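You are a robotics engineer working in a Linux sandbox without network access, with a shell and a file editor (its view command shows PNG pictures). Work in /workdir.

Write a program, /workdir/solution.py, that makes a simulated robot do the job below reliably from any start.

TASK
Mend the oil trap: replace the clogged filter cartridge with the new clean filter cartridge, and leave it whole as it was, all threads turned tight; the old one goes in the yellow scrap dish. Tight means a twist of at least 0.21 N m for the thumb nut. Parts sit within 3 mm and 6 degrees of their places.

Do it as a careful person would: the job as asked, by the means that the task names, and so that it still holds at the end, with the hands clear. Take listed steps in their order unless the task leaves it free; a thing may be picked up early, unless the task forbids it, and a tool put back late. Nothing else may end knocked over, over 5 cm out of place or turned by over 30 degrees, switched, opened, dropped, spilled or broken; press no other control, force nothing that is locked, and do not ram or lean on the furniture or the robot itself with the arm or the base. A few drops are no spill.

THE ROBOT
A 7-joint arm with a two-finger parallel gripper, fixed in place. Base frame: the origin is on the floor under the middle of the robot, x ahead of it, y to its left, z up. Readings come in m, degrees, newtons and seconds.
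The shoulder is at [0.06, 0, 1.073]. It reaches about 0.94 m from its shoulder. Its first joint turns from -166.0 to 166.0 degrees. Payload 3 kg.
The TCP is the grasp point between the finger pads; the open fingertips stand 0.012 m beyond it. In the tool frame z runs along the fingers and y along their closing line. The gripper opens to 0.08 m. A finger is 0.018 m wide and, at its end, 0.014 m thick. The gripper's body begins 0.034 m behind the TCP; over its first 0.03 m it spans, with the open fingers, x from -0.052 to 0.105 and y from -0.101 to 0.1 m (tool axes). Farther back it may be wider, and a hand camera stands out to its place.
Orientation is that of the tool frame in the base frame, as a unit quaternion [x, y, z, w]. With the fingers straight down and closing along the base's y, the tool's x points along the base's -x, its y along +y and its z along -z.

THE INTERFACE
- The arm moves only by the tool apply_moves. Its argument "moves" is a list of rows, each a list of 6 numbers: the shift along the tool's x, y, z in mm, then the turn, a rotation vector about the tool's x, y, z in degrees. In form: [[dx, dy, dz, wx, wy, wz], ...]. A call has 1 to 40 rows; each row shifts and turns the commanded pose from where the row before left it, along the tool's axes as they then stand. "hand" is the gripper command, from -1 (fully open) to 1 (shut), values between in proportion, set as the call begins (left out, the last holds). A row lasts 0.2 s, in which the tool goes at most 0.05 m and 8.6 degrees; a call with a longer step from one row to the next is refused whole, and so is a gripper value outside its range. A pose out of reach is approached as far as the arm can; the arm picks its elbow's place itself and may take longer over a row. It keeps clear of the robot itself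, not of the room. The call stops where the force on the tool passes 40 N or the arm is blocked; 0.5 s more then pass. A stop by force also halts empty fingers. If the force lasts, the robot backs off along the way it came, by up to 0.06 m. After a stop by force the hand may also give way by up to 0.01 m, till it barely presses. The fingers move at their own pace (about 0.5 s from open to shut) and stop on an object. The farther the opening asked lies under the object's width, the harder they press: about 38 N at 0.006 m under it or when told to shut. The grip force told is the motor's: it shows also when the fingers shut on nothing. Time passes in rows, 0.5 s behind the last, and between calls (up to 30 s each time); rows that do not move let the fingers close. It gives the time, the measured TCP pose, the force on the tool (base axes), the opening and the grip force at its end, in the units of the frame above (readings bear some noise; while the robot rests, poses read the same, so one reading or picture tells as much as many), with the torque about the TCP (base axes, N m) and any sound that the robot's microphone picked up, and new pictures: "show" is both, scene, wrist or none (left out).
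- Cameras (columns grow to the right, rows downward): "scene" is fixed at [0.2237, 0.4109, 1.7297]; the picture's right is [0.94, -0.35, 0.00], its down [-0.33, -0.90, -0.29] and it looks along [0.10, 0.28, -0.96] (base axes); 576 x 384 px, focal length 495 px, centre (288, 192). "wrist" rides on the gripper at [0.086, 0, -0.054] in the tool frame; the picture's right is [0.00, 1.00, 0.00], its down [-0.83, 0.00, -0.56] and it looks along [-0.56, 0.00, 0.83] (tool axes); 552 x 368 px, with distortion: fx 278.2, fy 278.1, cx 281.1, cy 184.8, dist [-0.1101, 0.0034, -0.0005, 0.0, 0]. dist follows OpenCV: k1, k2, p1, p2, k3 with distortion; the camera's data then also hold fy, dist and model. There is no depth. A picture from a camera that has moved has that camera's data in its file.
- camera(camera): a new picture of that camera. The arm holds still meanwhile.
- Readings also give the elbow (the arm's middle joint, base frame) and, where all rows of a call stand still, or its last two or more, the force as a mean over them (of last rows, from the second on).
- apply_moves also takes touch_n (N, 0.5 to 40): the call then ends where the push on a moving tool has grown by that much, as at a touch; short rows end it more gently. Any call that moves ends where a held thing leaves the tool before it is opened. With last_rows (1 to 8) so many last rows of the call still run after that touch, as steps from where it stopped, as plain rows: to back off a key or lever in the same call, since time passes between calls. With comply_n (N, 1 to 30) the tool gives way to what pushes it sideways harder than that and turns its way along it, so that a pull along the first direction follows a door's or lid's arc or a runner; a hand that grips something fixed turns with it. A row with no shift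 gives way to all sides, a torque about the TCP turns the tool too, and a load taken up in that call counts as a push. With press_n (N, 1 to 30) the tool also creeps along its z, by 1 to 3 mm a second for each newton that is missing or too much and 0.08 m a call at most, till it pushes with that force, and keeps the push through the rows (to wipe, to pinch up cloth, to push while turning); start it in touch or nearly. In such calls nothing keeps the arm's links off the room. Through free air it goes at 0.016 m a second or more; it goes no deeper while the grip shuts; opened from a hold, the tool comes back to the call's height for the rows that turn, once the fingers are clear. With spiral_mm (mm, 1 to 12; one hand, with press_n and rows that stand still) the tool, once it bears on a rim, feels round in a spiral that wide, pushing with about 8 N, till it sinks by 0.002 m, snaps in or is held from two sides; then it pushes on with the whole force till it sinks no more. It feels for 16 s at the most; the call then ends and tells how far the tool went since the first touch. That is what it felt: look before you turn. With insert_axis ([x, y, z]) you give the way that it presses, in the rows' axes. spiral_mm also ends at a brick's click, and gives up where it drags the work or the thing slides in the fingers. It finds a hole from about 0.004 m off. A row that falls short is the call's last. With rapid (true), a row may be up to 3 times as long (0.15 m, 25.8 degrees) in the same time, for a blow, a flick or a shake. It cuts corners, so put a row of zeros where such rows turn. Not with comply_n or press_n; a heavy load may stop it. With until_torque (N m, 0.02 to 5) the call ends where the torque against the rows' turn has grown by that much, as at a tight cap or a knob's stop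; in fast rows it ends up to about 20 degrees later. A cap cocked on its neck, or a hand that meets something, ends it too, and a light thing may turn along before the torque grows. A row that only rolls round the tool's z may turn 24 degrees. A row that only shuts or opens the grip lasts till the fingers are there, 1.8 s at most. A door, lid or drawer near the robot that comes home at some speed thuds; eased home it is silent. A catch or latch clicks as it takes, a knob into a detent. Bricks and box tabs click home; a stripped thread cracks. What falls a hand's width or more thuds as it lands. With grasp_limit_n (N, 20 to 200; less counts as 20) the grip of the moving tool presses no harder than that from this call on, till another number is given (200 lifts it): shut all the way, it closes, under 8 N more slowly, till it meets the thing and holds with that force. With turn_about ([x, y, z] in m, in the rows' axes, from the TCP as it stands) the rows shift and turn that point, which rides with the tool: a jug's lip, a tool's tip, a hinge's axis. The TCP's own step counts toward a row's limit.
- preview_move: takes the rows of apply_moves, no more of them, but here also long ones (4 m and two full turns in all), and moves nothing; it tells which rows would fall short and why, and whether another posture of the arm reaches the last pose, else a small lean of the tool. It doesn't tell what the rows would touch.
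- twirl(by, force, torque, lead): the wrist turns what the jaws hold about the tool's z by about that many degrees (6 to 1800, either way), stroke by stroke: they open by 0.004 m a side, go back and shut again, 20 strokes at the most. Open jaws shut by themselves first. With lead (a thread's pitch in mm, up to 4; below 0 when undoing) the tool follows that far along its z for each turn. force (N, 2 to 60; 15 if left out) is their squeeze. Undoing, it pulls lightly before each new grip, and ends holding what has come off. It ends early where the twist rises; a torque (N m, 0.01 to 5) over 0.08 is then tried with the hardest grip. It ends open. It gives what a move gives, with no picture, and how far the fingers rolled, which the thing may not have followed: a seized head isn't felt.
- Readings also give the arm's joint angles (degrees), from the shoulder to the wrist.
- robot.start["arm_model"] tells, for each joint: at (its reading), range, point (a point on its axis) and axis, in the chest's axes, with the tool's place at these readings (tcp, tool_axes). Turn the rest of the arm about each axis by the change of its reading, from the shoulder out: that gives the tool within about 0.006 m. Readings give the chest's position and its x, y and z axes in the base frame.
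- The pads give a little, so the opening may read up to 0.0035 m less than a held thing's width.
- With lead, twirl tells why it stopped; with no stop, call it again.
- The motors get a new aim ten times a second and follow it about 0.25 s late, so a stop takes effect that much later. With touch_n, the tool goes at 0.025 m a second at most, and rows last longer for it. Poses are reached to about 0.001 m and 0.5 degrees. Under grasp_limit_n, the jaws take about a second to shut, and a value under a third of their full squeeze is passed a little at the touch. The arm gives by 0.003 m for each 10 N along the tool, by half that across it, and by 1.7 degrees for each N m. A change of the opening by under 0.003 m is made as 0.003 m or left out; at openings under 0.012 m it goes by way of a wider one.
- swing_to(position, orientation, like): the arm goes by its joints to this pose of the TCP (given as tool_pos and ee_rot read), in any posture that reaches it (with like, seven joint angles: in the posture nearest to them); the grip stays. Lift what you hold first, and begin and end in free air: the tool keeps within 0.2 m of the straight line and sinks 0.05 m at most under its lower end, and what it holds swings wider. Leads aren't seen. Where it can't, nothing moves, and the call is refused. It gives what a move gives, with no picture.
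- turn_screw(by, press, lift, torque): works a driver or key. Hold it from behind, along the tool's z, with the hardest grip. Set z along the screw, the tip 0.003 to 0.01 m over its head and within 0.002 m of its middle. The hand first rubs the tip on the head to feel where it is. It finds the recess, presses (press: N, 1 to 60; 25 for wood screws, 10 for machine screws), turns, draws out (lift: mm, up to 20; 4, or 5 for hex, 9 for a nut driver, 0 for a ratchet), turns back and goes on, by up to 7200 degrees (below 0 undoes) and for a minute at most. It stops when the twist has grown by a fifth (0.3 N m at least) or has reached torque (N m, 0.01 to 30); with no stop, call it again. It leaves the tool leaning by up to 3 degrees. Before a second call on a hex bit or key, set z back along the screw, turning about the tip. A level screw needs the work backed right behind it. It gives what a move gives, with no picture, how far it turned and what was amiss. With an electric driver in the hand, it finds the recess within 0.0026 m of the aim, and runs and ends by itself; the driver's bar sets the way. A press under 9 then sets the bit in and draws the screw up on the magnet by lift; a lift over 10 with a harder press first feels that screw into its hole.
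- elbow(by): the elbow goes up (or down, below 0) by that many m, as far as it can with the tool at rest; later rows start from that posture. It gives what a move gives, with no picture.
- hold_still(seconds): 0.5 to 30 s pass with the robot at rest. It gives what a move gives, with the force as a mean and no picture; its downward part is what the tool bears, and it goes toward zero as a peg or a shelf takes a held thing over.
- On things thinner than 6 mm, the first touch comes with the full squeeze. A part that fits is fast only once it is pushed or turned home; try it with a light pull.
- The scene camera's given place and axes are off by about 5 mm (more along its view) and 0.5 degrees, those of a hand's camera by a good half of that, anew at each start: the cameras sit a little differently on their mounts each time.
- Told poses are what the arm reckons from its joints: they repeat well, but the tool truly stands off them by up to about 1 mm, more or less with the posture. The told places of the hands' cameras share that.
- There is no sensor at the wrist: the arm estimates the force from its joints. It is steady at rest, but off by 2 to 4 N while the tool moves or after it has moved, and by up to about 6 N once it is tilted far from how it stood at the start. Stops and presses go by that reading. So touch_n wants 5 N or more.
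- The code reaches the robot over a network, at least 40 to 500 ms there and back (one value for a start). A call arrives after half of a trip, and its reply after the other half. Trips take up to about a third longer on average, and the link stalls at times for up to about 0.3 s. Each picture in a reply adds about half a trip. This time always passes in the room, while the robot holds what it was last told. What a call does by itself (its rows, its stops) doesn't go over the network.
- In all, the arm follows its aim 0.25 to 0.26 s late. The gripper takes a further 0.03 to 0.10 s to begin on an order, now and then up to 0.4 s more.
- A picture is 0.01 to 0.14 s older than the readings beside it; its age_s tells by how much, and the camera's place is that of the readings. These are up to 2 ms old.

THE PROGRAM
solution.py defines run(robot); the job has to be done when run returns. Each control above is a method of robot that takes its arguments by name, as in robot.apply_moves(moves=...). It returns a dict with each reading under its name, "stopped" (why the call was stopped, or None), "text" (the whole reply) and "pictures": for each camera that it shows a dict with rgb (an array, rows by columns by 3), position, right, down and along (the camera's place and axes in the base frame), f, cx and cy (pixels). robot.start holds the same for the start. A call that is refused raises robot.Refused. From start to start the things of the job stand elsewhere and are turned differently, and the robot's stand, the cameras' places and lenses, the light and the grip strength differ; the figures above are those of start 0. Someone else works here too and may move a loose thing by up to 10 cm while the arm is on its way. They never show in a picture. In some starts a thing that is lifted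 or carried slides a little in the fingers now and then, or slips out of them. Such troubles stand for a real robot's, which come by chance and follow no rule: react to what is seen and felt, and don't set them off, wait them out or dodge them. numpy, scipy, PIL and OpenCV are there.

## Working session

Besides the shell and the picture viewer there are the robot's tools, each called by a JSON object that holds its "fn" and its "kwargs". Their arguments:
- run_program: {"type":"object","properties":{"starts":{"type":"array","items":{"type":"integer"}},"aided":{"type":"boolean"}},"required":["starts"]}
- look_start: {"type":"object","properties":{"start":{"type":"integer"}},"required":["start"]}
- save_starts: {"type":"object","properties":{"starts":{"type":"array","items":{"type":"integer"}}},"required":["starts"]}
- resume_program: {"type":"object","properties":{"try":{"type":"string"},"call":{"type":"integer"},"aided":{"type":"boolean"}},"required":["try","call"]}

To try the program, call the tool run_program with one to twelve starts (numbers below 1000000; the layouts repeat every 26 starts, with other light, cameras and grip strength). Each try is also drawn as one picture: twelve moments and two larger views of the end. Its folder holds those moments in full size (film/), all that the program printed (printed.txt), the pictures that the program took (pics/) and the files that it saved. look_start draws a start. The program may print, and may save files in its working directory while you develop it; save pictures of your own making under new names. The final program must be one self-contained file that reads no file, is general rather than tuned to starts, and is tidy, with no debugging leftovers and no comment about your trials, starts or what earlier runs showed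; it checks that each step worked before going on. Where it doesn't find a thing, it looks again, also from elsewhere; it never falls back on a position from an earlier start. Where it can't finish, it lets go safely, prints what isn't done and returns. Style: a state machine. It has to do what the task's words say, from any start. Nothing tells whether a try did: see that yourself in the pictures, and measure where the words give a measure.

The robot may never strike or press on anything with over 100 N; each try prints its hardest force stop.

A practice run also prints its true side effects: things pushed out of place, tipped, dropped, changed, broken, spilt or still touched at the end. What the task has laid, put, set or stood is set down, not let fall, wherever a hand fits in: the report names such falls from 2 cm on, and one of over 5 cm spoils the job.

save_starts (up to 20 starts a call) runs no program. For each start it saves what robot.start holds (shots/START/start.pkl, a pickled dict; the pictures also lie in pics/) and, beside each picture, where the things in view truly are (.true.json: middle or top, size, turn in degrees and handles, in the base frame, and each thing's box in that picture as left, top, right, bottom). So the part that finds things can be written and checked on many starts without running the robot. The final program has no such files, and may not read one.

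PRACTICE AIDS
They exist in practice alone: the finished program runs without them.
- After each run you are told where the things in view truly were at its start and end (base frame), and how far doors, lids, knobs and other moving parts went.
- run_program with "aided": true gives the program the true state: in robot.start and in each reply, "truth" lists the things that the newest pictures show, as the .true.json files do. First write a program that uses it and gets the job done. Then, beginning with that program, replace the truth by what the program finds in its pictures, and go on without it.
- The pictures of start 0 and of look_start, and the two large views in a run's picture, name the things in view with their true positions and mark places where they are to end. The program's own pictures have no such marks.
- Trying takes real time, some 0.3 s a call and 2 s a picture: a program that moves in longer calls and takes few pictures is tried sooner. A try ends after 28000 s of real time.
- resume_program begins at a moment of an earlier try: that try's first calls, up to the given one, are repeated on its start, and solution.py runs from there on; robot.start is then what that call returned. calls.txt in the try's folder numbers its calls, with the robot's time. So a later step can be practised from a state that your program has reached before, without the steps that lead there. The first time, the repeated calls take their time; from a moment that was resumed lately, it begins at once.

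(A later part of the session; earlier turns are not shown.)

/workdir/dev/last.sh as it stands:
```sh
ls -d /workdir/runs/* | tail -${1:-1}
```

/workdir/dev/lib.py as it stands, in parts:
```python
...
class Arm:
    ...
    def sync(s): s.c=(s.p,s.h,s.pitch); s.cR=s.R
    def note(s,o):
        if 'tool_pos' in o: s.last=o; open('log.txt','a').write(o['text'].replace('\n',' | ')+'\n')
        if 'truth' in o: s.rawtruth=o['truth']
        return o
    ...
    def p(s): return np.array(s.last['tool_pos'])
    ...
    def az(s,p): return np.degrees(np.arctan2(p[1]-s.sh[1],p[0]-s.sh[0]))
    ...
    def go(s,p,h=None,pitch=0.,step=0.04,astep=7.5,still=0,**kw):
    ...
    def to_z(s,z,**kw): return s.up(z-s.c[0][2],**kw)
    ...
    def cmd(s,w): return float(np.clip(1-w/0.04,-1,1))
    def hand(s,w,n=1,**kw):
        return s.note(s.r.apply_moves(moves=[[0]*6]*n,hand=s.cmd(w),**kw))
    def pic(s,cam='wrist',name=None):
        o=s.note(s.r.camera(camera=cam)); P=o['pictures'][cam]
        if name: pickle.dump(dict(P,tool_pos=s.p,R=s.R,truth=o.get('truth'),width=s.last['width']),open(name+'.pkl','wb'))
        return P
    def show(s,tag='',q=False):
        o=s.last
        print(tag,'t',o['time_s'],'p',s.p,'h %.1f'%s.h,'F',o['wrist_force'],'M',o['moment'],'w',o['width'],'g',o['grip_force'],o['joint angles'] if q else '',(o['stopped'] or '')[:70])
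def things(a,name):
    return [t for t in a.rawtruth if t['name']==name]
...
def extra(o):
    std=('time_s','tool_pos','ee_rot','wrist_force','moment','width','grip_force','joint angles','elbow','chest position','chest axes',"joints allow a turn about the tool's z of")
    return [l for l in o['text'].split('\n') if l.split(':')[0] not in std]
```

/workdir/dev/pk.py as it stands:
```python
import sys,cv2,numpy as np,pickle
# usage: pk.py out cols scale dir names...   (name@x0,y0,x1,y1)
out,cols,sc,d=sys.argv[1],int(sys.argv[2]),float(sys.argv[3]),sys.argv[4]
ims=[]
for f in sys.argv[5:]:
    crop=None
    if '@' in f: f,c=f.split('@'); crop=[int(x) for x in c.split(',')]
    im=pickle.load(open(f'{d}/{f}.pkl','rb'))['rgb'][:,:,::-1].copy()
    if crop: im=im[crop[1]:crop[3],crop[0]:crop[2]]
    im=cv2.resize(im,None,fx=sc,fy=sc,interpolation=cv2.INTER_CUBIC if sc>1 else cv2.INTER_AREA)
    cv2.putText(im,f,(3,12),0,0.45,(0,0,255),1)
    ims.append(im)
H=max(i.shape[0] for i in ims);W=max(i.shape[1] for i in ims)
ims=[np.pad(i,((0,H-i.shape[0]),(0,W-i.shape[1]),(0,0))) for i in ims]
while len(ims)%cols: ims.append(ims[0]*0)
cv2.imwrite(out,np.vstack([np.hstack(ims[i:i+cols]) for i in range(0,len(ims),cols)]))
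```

```bash
cd /workdir && cat > dev/lg.py <<'E'
import sys,re
L=open(sys.argv[1]+'/log.txt').read().split('\n')
a,b=int(sys.argv[2]),int(sys.argv[3])
for i,l in enumerate(L[a:b],a):
    parts=[p for p in l.split(' | ') if not re.match('(chest|elbow|joints allow|joint angles|mean force)',p)]
    print(i,' '.join(p.split(': ',1)[-1].replace(' ','') if k<7 else p[:150] for k,p in enumerate(parts)))
E
python3 dev/lg.py runs/015_start3 0 22
```

```text
0 417.4 [0.2284,0.5566,0.8585] [0.874,0.485,0.003,-0.001] [0.3,0.6,-0.9] [0.03,-0.19,-0.15] 0.0278 34.5 stopped in row 4: the force on the tool changed by as much as was asked; the commanded pose now lies on the row's line, as far along as the tool got
1 421.6 [0.2276,0.5567,0.8535] [0.019,1.0,0.001,0.0] [-4.1,-3.8,3.2] [0.23,-0.18,0.13] 0.0273 32.6
2 424.8 [0.2295,0.5566,0.856] [0.871,0.492,-0.001,0.002] [0.0,0.2,0.0] [0.09,-0.1,0.05] 0.0375 0.0
3 425.5 [0.2279,0.5568,0.858] [0.873,0.488,-0.001,0.002] [0.3,0.5,-1.1] [0.12,-0.09,0.12] 0.0375 0.0
4 428.5 [0.2281,0.5567,0.8571] [0.015,1.0,0.001,0.001] [0.4,-0.1,0.1] [0.14,-0.1,0.08] 0.0262 32.3
5 431.4 [0.2288,0.5563,0.8565] [0.872,0.489,0.0,0.0] [0.1,0.1,-0.3] [0.07,-0.12,-0.05] 0.0373 0.1
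6 434.4 [0.2268,0.5569,0.8559] [0.017,1.0,-0.001,0.0] [-3.7,-1.6,-0.3] [0.21,-0.13,-0.06] 0.0278 34.8
7 437.9 [0.2283,0.5569,0.8556] [0.871,0.492,-0.002,0.003] [0.5,0.1,-0.6] [0.1,-0.11,-0.04] 0.037 0.1
8 440.9 [0.226,0.5571,0.8554] [0.017,1.0,0.001,0.0] [-6.3,-0.9,0.5] [0.23,-0.17,0.04] 0.0273 34.7
9 444.8 [0.2277,0.5567,0.8551] [0.871,0.491,0.0,-0.001] [0.1,0.5,-0.1] [0.21,-0.12,-0.01] 0.0373 0.1
10 447.8 [0.2249,0.5578,0.854] [0.016,1.0,0.0,0.0] [-9.0,-1.5,1.9] [0.37,0.04,0.01] 0.0262 32.3
11 451.6 [0.2282,0.5564,0.8537] [0.871,0.491,0.0,0.0] [0.0,0.3,-0.2] [0.06,-0.17,0.09] 0.0373 0.0
12 454.6 [0.2259,0.557,0.8529] [0.011,1.0,0.001,-0.001] [-5.6,-0.6,1.0] [0.21,-0.41,0.03] 0.0281 34.8
13 457.8 [0.2287,0.557,0.8522] [0.872,0.49,-0.001,0.002] [0.9,-0.8,-1.8] [0.14,-0.13,-0.02] 0.037 0.1
14 460.0 [0.2278,0.5557,0.8528] [0.991,0.134,-0.002,0.002] [-1.5,0.0,1.1] [0.17,-0.28,0.08] 0.0267 33.9 stopped in row 6: the torque grew by the amount asked; the commanded pose is now the measured one
15 461.0 [0.2279,0.5558,0.8528] [0.991,0.134,-0.002,0.002] [-0.4,0.2,1.1] [0.18,-0.28,0.07] 0.0367 0.0
16 462.2 [0.2274,0.557,0.8529] [0.871,0.492,-0.002,-0.001] [-0.4,-0.8,-0.8] [0.21,-0.19,0.03] 0.0367 0.0
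17 463.4 [0.2284,0.5573,0.8525] [0.873,0.487,-0.002,-0.001] [0.4,0.8,-1.3] [-0.13,-0.06,0.07] 0.0367 0.1
18 464.8 [0.2271,0.5579,0.8528] [0.873,0.488,-0.002,0.0] [-1.7,1.8,-0.4] [0.04,-0.09,0.14] 0.0262 34.6
19 466.2 [0.2273,0.5578,0.8528] [0.886,0.464,-0.001,0.001] [0.2,2.9,-0.5] [0.12,-0.11,0.16] 0.0262 34.7
20 467.6 [0.2276,0.5576,0.8528] [0.898,0.441,-0.002,0.001] [-0.3,2.9,0.0] [0.08,-0.08,0.12] 0.0262 35.2
21 469.0 [0.2281,0.5575,0.8528] [0.909,0.417,-0.002,0.0] [-1.8,3.7,0.4] [0.06,-0.12,0.1] 0.0262 35.2
```

```bash
cd /workdir && cat > solution.py <<'E'
import sys,time; sys.path.insert(0,'/workdir/dev')
from lib import *
def run(robot):
    a=Arm(robot); t0=time.time(); a.pic()
    def nut(pr=True):
        t=max(things(a,'thumb nut'),key=lambda t:t['centre'][2]); b=things(a,'oil trap base')[0]
        if pr: print('    nut',t['centre'],t['yaw'],t['tilt'],t['foot_top_z'],'base',b['centre'],b['yaw'])
        return np.array(t['centre'])
    a.hand(0.04); p=nut(); p[2]=0.849; az=a.az(p)
    a.sync(); a.go(p,az+165); a.show('c')
    for sp in (24.01,12.01):
        a.go(p,az-75,astep=sp,hand=a.cmd(0.02),grasp_limit_n=200); a.show('in'); nut()
        a.go(p,az+165,astep=sp,hand=a.cmd(0.02),grasp_limit_n=200); a.show('out'); nut()
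    a.hand(0.04); p=nut(); p[2]=0.8485; a.go(p,az+120)
    for i in range(4):
        o=a.note(robot.twirl(by=720,lead=1.25,torque=0.3,force=15)); a.show('tw',True); print(extra(o)); nut()
        if o['stopped']: break
    print(time.time()-t0)
    a.sync(); a.hand(0.04); p=nut(); p[2]=0.8465; a.go(p,az+100); a.hand(0.04,n=3); a.show('ref')
    a.hand(0.0,n=3,grasp_limit_n=200); a.show('shut'); nut()
    for i in range(16):
        o=a.go(a.c[0],a.c[1]-2,still=2,grasp_limit_n=200); print(o['moment'],'h %.1f'%a.h,[l for l in extra(o) if 'mean' not in l],end=''); nut()
E
```

```text
(no output)
```

{"fn": "resume_program", "kwargs": {"try": "runs/015_start3", "call": 292, "aided": true}}

```text
start 3: the program ran to its end; ended at 674 s after 33 calls; force stops 0; side effects: trap nut0 is still touched; picture: runs/016_start3/film.png
truly, at the start (base frame, m): oil trap base middle [0.285, 0.557, 0.787], turned -1.0 degrees; clean filter cartridge middle [0.468, 0.573, 0.753], turned 62.0 degrees; trap bowl middle [0.285, 0.557, 0.788], turned -1.0 degrees; clamp bar middle [0.285, 0.557, 0.827], turned -1.0 degrees; thumb nut middle [0.229, 0.558, 0.84], turned -1.0 degrees; thumb nut middle [0.341, 0.556, 0.84], turned -1.0 degrees; clogged filter cartridge middle [0.285, 0.557, 0.78], turned -1.0 degrees; yellow scrap dish top [0.18, 0.689, 0.732], turned 2.0 degrees
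truly, at the end (base frame, m): oil trap base middle [0.278, 0.555, 0.787], turned 1.0 degrees; clean filter cartridge middle [0.278, 0.555, 0.792], turned 16.0 degrees; trap bowl middle [0.278, 0.555, 0.788], turned 0.0 degrees; clamp bar middle [0.278, 0.555, 0.83], turned 1.0 degrees; thumb nut middle [0.222, 0.554, 0.837], turned -111.0 degrees; thumb nut middle [0.48, 0.491, 0.735], turned 97.0 degrees; clogged filter cartridge middle [0.18, 0.691, 0.757], turned 48.0 degrees; yellow scrap dish top [0.18, 0.69, 0.732], turned 2.0 degrees; scrap dish middle [0.18, 0.69, 0.74], turned 2.0 degrees; parts board middle [0.372, 0.615, 0.727], turned 2.0 degrees; purple face towel middle [-0.076, 0.7, 0.743], its own corners [[-0.154, 0.628, 0.728], [0.003, 0.622, 0.739], [-0.005, 0.764, 0.753], [-0.132, 0.716, 0.763]], 29% lying open; white towel dish middle [-0.075, 0.7, 0.74], turned 0.0 degrees; oil trap leaflet middle [0.323, 0.915, 0.853], turned 2.0 degrees
.4, 34.8, 5.2] the twist at the wrist rose to the torque asked for
['mean force: [-0.19, -0.82, 0.33]', 'fingers rolled: 99.0', 'strokes: 3', 'stopped: the twist at the wrist rose to the torque asked for']
    nut [0.222, 0.554, 0.837] -110.0 0 [0.83, 0.845] base [0.278, 0.555, 0.787] 1.0
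295.9605495929718
    nut [0.222, 0.554, 0.837] -110.0 0 [0.83, 0.845] base [0.278, 0.555, 0.787] 1.0
ref t 653.5 p [0.2217 0.5542 0.8467] h 173.7 F [0.6, -1.1, 0.0] M [0.18, -0.04, -0.13] w 0.04 g 0.0  
shut t 654.9 p [0.2217 0.5542 0.8467] h 173.7 F [0.7, -0.7, -0.1] M [0.14, -0.07, -0.11] w 0.0273 g 35.2  
    nut [0.222, 0.554, 0.837] -110.0 0 [0.83, 0.845] base [0.278, 0.555, 0.787] 1.0
[0.17, -0.04, 0.51] h 172.8 []    nut [0.222, 0.554, 0.837] -111.0 0 [0.83, 0.845] base [0.278, 0.555, 0.787] 1.0
[0.19, 0.05, 0.43] h 170.7 []    nut [0.222, 0.554, 0.837] -111.0 0 [0.83, 0.845] base [0.278, 0.555, 0.787] 1.0
[0.23, 0.11, 0.41] h 168.6 []    nut [0.222, 0.554, 0.837] -111.0 0 [0.83, 0.845] base [0.278, 0.555, 0.787] 1.0
[0.26, 0.02, 0.4] h 166.4 []    nut [0.222, 0.554, 0.837] -111.0 0 [0.83, 0.845] base [0.278, 0.555, 0.787] 1.0
[0.21, 0.02, 0.5] h 164.5 []    nut [0.222, 0.554, 0.837] -111.0 0 [0.83, 0.845] base [0.278, 0.555, 0.787] 1.0
[0.26, -0.05, 0.39] h 162.3 []    nut [0.222, 0.554, 0.837] -111.0 0 [0.83, 0.845] base [0.278, 0.555, 0.787] 1.0
[0.27, -0.05, 0.35] h 160.3 []    nut [0.222, 0.554, 0.837] -111.0 0 [0.83, 0.845] base [0.278, 0.555, 0.787] 1.0
[0.27, -0.03, 0.37] h 158.4 []    nut [0.222, 0.554, 0.837] -111.0 0 [0.83, 0.845] base [0.278, 0.555, 0.787] 1.0
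[0.18, 0.03, 0.36] h 156.5 []    nut [0.222, 0.554, 0.837] -111.0 0 [0.83, 0.845] base [0.278, 0.555, 0.787] 1.0
[0.11, 0.07, 0.24] h 154.1 []    nut [0.222, 0.554, 0.837] -111.0 0 [0.83, 0.845] base [0.278, 0.555, 0.787] 1.0
[0.07, -0.06, 0.21] h 151.9 []    nut [0.222, 0.554, 0.837] -111.0 0 [0.83, 0.845] base [0.278, 0.555, 0.787] 1.0
[0.21, -0.16, 0.33] h 150.1 []    nut [0.222, 0.554, 0.837] -111.0 0 [0.83, 0.845] base [0.278, 0.555, 0.787] 1.0
[0.07, -0.08, 0.25] h 148.0 []    nut [0.222, 0.554, 0.837] -111.0 0 [0.83, 0.845] base [0.278, 0.555, 0.787] 1.0
[0.19, -0.11, 0.27] h 145.8 []    nut [0.222, 0.554, 0.837] -111.0 0 [0.83, 0.845] base [0.278, 0.555, 0.787] 1.0
[0.15, -0.19, 0.18] h 144.0 []    nut [0.222, 0.554, 0.837] -111.0 0 [0.83, 0.845] base [0.278, 0.555, 0.787] 1.0
[0.09, -0.06, 0.0] h 141.8 []    nut [0.222, 0.554, 0.837] -111.0 0 [0.83, 0.845] base [0.278, 0.555, 0.787] 1.0
```

```bash
cd /workdir && head -22 $(dev/last.sh)/printed.txt | cut -c1-215; tail -1 $(dev/last.sh)/calls.txt
```

```text
    nut [0.224, 0.554, 0.843] 16.0 0 [0.835, 0.85] base [0.28, 0.555, 0.787] 0.0
c t 500.4 p [0.2235 0.5543 0.8486] h 238.6 F [0.6, 1.0, 1.4] M [0.02, -0.07, 0.17] w 0.0402 g 0.1  
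in t 504.1 p [0.2243 0.5539 0.848 ] h -1.3 F [0.6, 1.8, -1.5] M [0.0, -0.15, 0.0] w 0.0284 g 28.4  
    nut [0.224, 0.554, 0.842] 136.0 0 [0.834, 0.849] base [0.28, 0.554, 0.787] 1.0
out t 506.9 p [0.2231 0.554  0.8485] h 238.9 F [-2.8, 1.9, -1.5] M [0.15, 0.03, 0.05] w 0.0284 g 28.9  
    nut [0.223, 0.554, 0.843] 16.0 0 [0.835, 0.85] base [0.279, 0.555, 0.787] 0.0
in t 511.7 p [0.2234 0.5541 0.848 ] h -1.4 F [-1.0, 0.4, -2.5] M [-0.02, -0.25, 0.07] w 0.0284 g 28.4  
    nut [0.223, 0.554, 0.842] 136.0 0 [0.834, 0.849] base [0.279, 0.555, 0.787] 1.0
out t 516.5 p [0.2231 0.5538 0.8495] h 239.0 F [-3.8, -1.8, -0.7] M [0.13, 0.0, 0.14] w 0.0284 g 28.9  
    nut [0.223, 0.554, 0.844] 17.0 0 [0.836, 0.851] base [0.279, 0.555, 0.787] 1.0
    nut [0.222, 0.554, 0.843] 17.0 0 [0.835, 0.85] base [0.278, 0.555, 0.787] 0.0
tw t 561.9 p [0.2222 0.5545 0.8459] h 12.3 F [0.7, 0.1, -0.2] M [0.27, -0.14, 0.01] w 0.0443 g 0.0 [73.4, 24.7, 0.3, 121.3, -0.4, 34.1, 61.7] 
['mean force: [0.53, -0.01, -0.26]', 'fingers rolled: 720.0', 'strokes: 5']
    nut [0.222, 0.554, 0.84] 18.0 0 [0.833, 0.848] base [0.278, 0.555, 0.787] 0.0
tw t 621.7 p [0.222  0.5542 0.847 ] h 12.1 F [1.4, 0.3, -0.2] M [0.04, -0.15, 0.11] w 0.0659 g 0.1 [73.8, 24.7, -0.1, 121.0, 0.5, 34.9, 61.2] 
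['mean force: [1.26, 0.3, -0.2]', 'fingers rolled: 720.0', 'strokes: 5']
    nut [0.222, 0.554, 0.838] 22.0 0 [0.83, 0.845] base [0.278, 0.555, 0.787] 1.0
tw t 647.7 p [0.2219 0.554  0.8467] h 75.3 F [-0.3, -1.1, 0.3] M [0.19, -0.3, 0.02] w 0.044 g 0.1 [58.1, 25.5, 15.3, 121.1, -10.4, 34.8, 5.2] the twist at the wrist rose to the torque asked for
['mean force: [-0.19, -0.82, 0.33]', 'fingers rolled: 99.0', 'strokes: 3', 'stopped: the twist at the wrist rose to the torque asked for']
    nut [0.222, 0.554, 0.837] -110.0 0 [0.83, 0.845] base [0.278, 0.555, 0.787] 1.0
295.9605495929718
    nut [0.222, 0.554, 0.837] -110.0 0 [0.83, 0.845] base [0.278, 0.555, 0.787] 1.0
325 674.0 s apply_moves
```

```bash
cd /workdir
cat > solution.py <<'E'
import sys,time; sys.path.insert(0,'/workdir/dev')
from lib import *
def run(robot):
    a=Arm(robot); t0=time.time()
    def nut():
        t=things(a,'thumb nut'); b=things(a,'oil trap base')[0]; bar=things(a,'clamp bar')[0]
        return f"nuts {[x['yaw'] for x in t]} {[x['foot_top_z'][0] for x in t]} bar {bar['tilt']} base {b['yaw']}"
    N=[np.array(t['centre']) for t in things(a,'thumb nut')]
    def at(k,h):
        a.hand(0.04); a.sync(); a.to_z(0.89); a.go([N[k][0],N[k][1],0.89],h); a.pic(); a.to_z(0.8455,step=0.01)
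    def steps(d,n,tag):
        a.hand(0.0,n=2,grasp_limit_n=200); print(tag,a.last['width'],a.last['grip_force'],a.last['moment'][2],nut())
        for i in range(n):
            o=a.go(a.c[0],a.c[1]+d,still=1,grasp_limit_n=200); print('  ',o['moment'][2],'h %.1f'%a.h,nut())
    at(0,89); steps(-1,4,'A tighter'); a.hand(0.04); a.go(a.c[0],89); steps(1.5,12,'A looser')
    a.go(a.c[0],a.c[1]+72,grasp_limit_n=200); print(nut())
    a.hand(0.04)
    o=a.note(robot.twirl(by=360,lead=1.25,torque=0.3,force=15)); print(extra(o),nut(),o['time_s'])
    at(1,89); o=a.note(robot.twirl(by=90,lead=1.25,torque=0.3,force=15)); print(extra(o),nut(),o['time_s'])
    at(0,89+things(a,'thumb nut')[0]['yaw']+1); steps(1.5,10,'A looser')
    a.go(a.c[0],a.c[1]+30,grasp_limit_n=200); steps(-3,22,'A tighter'); steps(1.5,10,'A looser')
E
```

```text
(no output)
```

{"fn": "run_program", "kwargs": {"starts": [3], "aided": true}}

```text
start 3: the program ran to its end; ended at 116 s after 85 calls; force stops 0; side effects: trap yoke is still touched; trap nut0 is still touched; picture: runs/017_start3/film.png
truly, at the start (base frame, m): oil trap base middle [0.285, 0.557, 0.787], turned -1.0 degrees; clean filter cartridge middle [0.468, 0.573, 0.753], turned 62.0 degrees; trap bowl middle [0.285, 0.557, 0.788], turned -1.0 degrees; clamp bar middle [0.285, 0.557, 0.827], turned -1.0 degrees; thumb nut middle [0.229, 0.558, 0.84], turned -1.0 degrees; thumb nut middle [0.341, 0.556, 0.84], turned -1.0 degrees; clogged filter cartridge middle [0.285, 0.557, 0.78], turned -1.0 degrees; yellow scrap dish top [0.18, 0.689, 0.732], turned 2.0 degrees
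truly, at the end (base frame, m): oil trap base middle [0.285, 0.554, 0.787], turned -4.0 degrees; clean filter cartridge middle [0.468, 0.573, 0.753], turned 62.0 degrees; trap bowl middle [0.285, 0.554, 0.788], turned -5.0 degrees; clamp bar middle [0.285, 0.554, 0.827], turned -5.0 degrees; thumb nut middle [0.229, 0.558, 0.84], turned -35.0 degrees; thumb nut middle [0.341, 0.55, 0.84], turned -1.0 degrees; clogged filter cartridge middle [0.285, 0.554, 0.78], turned -4.0 degrees; yellow scrap dish top [0.18, 0.69, 0.732], turned 2.0 degrees; scrap dish middle [0.18, 0.69, 0.74], turned 2.0 degrees; parts board middle [0.372, 0.615, 0.727], turned 2.0 degrees; purple face towel middle [-0.076, 0.7, 0.743], its own corners [[-0.154, 0.628, 0.728], [0.003, 0.622, 0.739], [-0.005, 0.764, 0.753], [-0.132, 0.716, 0.763]], 29% lying open; white towel dish middle [-0.075, 0.7, 0.74], turned 0.0 degrees; oil trap leaflet middle [0.323, 0.915, 0.853], turned 2.0 degrees
0.833] bar 0 base -1.0
   0.2 h 82.9 nuts [-16.0, 1.0] [0.833, 0.833] bar 0 base -1.0
   0.07 h 84.4 nuts [-16.0, 1.0] [0.833, 0.833] bar 0 base -1.0
   0.19 h 86.1 nuts [-16.0, 1.0] [0.833, 0.833] bar 0 base -1.0
   0.42 h 87.7 nuts [-16.0, 1.0] [0.833, 0.833] bar 0 base -1.0
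A tighter 0.027 35.5 0.16 nuts [0.0, 2.0] [0.833, 0.833] bar 0 base -1.0
   -0.01 h 114.8 nuts [0.0, 2.0] [0.833, 0.833] bar 0 base -1.0
   0.21 h 112.3 nuts [-1.0, 2.0] [0.833, 0.833] bar 0 base -1.0
   0.23 h 109.4 nuts [-4.0, 2.0] [0.833, 0.833] bar 0 base -1.0
   0.2 h 106.1 nuts [-7.0, 2.0] [0.833, 0.833] bar 0 base -1.0
   0.41 h 103.5 nuts [-9.0, 2.0] [0.833, 0.833] bar 0 base -1.0
   0.39 h 100.6 nuts [-12.0, 2.0] [0.833, 0.833] bar 0 base -1.0
   0.33 h 97.7 nuts [-15.0, 2.0] [0.833, 0.833] bar 0 base -1.0
   0.45 h 94.1 nuts [-18.0, 2.0] [0.833, 0.833] bar 0 base -1.0
   0.25 h 91.6 nuts [-20.0, 2.0] [0.833, 0.833] bar 0 base -1.0
   0.74 h 88.7 nuts [-23.0, 2.0] [0.833, 0.833] bar 0 base -1.0
   0.67 h 86.0 nuts [-25.0, 2.0] [0.833, 0.833] bar 0 base -1.0
   0.35 h 82.7 nuts [-28.0, 1.0] [0.833, 0.833] bar 0 base -1.0
   0.42 h 79.4 nuts [-31.0, 1.0] [0.833, 0.833] bar 0 base -2.0
   0.42 h 76.6 nuts [-34.0, -1.0] [0.833, 0.833] bar 0 base -3.0
   0.56 h 73.9 nuts [-34.0, -1.0] [0.833, 0.833] bar 0 base -4.0
   0.74 h 70.6 nuts [-35.0, -1.0] [0.833, 0.833] bar 0 base -4.0
   0.65 h 67.7 nuts [-35.0, -1.0] [0.833, 0.833] bar 0 base -4.0
   0.34 h 64.3 nuts [-36.0, -2.0] [0.833, 0.833] bar 0 base -4.0
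   0.49 h 61.8 nuts [-36.0, -2.0] [0.833, 0.833] bar 0 base -4.0
   0.56 h 58.6 nuts [-36.0, -2.0] [0.833, 0.833] bar 0 base -4.0
   0.4 h 55.5 nuts [-36.0, -2.0] [0.833, 0.833] bar 0 base -4.0
   0.39 h 52.4 nuts [-36.0, -2.0] [0.833, 0.833] bar 0 base -4.0
A looser 0.0281 35.6 0.02 nuts [-36.0, -2.0] [0.833, 0.833] bar 0 base -4.0
   -0.3 h 52.7 nuts [-36.0, -2.0] [0.833, 0.833] bar 0 base -4.0
   -0.28 h 54.4 nuts [-36.0, -2.0] [0.833, 0.833] bar 0 base -4.0
   -0.31 h 55.8 nuts [-36.0, -1.0] [0.833, 0.833] bar 0 base -4.0
   -0.2 h 57.2 nuts [-36.0, -1.0] [0.833, 0.833] bar 0 base -4.0
   -0.26 h 59.2 nuts [-35.0, -1.0] [0.833, 0.833] bar 0 base -4.0
   -0.17 h 60.3 nuts [-35.0, -1.0] [0.833, 0.833] bar 0 base -4.0
   -0.3 h 61.8 nuts [-35.0, -1.0] [0.833, 0.833] bar 0 base -4.0
   -0.17 h 63.3 nuts [-35.0, -1.0] [0.833, 0.833] bar 0 base -4.0
   -0.16 h 64.9 nuts [-35.0, -1.0] [0.833, 0.833] bar 0 base -4.0
   -0.07 h 66.3 nuts [-35.0, -1.0] [0.833, 0.833] bar 0 base -4.0
```

```bash
cd /workdir && head -36 $(dev/last.sh)/printed.txt | cut -c1-215
```

```text
A tighter 0.0281 35.2 0.28 nuts [-1.0, -1.0] [0.833, 0.833] bar 0 base -1.0
   0.38 h 88.2 nuts [-2.0, -1.0] [0.833, 0.833] bar 0 base -1.0
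   0.4 h 87.3 nuts [-2.0, -1.0] [0.833, 0.833] bar 0 base -1.0
   0.33 h 86.4 nuts [-3.0, -1.0] [0.833, 0.833] bar 0 base -1.0
   0.44 h 85.5 nuts [-4.0, -1.0] [0.833, 0.833] bar 0 base -1.0
A looser 0.0281 35.1 0.28 nuts [-4.0, -1.0] [0.833, 0.833] bar 0 base -1.0
   0.25 h 90.6 nuts [-3.0, -1.0] [0.833, 0.833] bar 0 base -1.0
   0.35 h 92.1 nuts [-1.0, -1.0] [0.833, 0.833] bar 0 base -1.0
   0.28 h 93.6 nuts [0.0, -1.0] [0.833, 0.833] bar 0 base -1.0
   0.29 h 94.8 nuts [1.0, -1.0] [0.833, 0.833] bar 0 base -1.0
   0.28 h 96.5 nuts [2.0, -1.0] [0.833, 0.833] bar 0 base -1.0
   0.11 h 98.0 nuts [4.0, -1.0] [0.833, 0.833] bar 0 base -1.0
   0.24 h 99.7 nuts [5.0, -1.0] [0.833, 0.833] bar 0 base -1.0
   0.12 h 100.9 nuts [7.0, -1.0] [0.833, 0.833] bar 0 base -1.0
   0.26 h 102.5 nuts [8.0, -1.0] [0.833, 0.833] bar 0 base -1.0
   0.04 h 104.0 nuts [9.0, -1.0] [0.833, 0.833] bar 0 base -1.0
   0.07 h 105.7 nuts [11.0, -1.0] [0.833, 0.833] bar 0 base -1.0
   0.05 h 107.1 nuts [12.0, -1.0] [0.833, 0.833] bar 0 base -1.0
nuts [84.0, -1.0] [0.833, 0.833] bar 0 base -1.0
['mean force: [0.41, -0.48, 0.33]', 'fingers rolled: 130.0', 'strokes: 3', 'stopped: the twist at the wrist rose to the torque asked for'] nuts [-17.0, -1.0] [0.833, 0.833] bar 0 base -1.0 47.2
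['mean force: [0.67, -0.74, -0.5]', 'fingers rolled: 16.0', 'strokes: 2', 'stopped: the twist at the wrist rose to the torque asked for'] nuts [-17.0, 1.0] [0.833, 0.833] bar 0 base -1.0 64.9
A looser 0.0281 34.9 0.32 nuts [-17.0, 1.0] [0.833, 0.833] bar 0 base -1.0
   -0.14 h 73.6 nuts [-17.0, 1.0] [0.833, 0.833] bar 0 base -1.0
   -0.14 h 75.2 nuts [-17.0, 1.0] [0.833, 0.833] bar 0 base -1.0
   0.16 h 76.9 nuts [-17.0, 1.0] [0.833, 0.833] bar 0 base -1.0
   0.03 h 78.4 nuts [-16.0, 1.0] [0.833, 0.833] bar 0 base -1.0
   -0.04 h 80.0 nuts [-16.0, 1.0] [0.833, 0.833] bar 0 base -1.0
   0.06 h 81.4 nuts [-16.0, 1.0] [0.833, 0.833] bar 0 base -1.0
   0.2 h 82.9 nuts [-16.0, 1.0] [0.833, 0.833] bar 0 base -1.0
   0.07 h 84.4 nuts [-16.0, 1.0] [0.833, 0.833] bar 0 base -1.0
   0.19 h 86.1 nuts [-16.0, 1.0] [0.833, 0.833] bar 0 base -1.0
   0.42 h 87.7 nuts [-16.0, 1.0] [0.833, 0.833] bar 0 base -1.0
A tighter 0.027 35.5 0.16 nuts [0.0, 2.0] [0.833, 0.833] bar 0 base -1.0
   -0.01 h 114.8 nuts [0.0, 2.0] [0.833, 0.833] bar 0 base -1.0
   0.21 h 112.3 nuts [-1.0, 2.0] [0.833, 0.833] bar 0 base -1.0
   0.23 h 109.4 nuts [-4.0, 2.0] [0.833, 0.833] bar 0 base -1.0
```

```bash
cd /workdir
python3 dev/pk.py /tmp/z.png 2 4 runs/010_start3 empty_70@40,240,240,368 nutheld0@190,235,390,363 nutpark1@230,160,460,270 whole_-70@180,20,410,150 barheld@190,55,390,185 empty_0@190,85,390,215
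```

```text
(no output)
```

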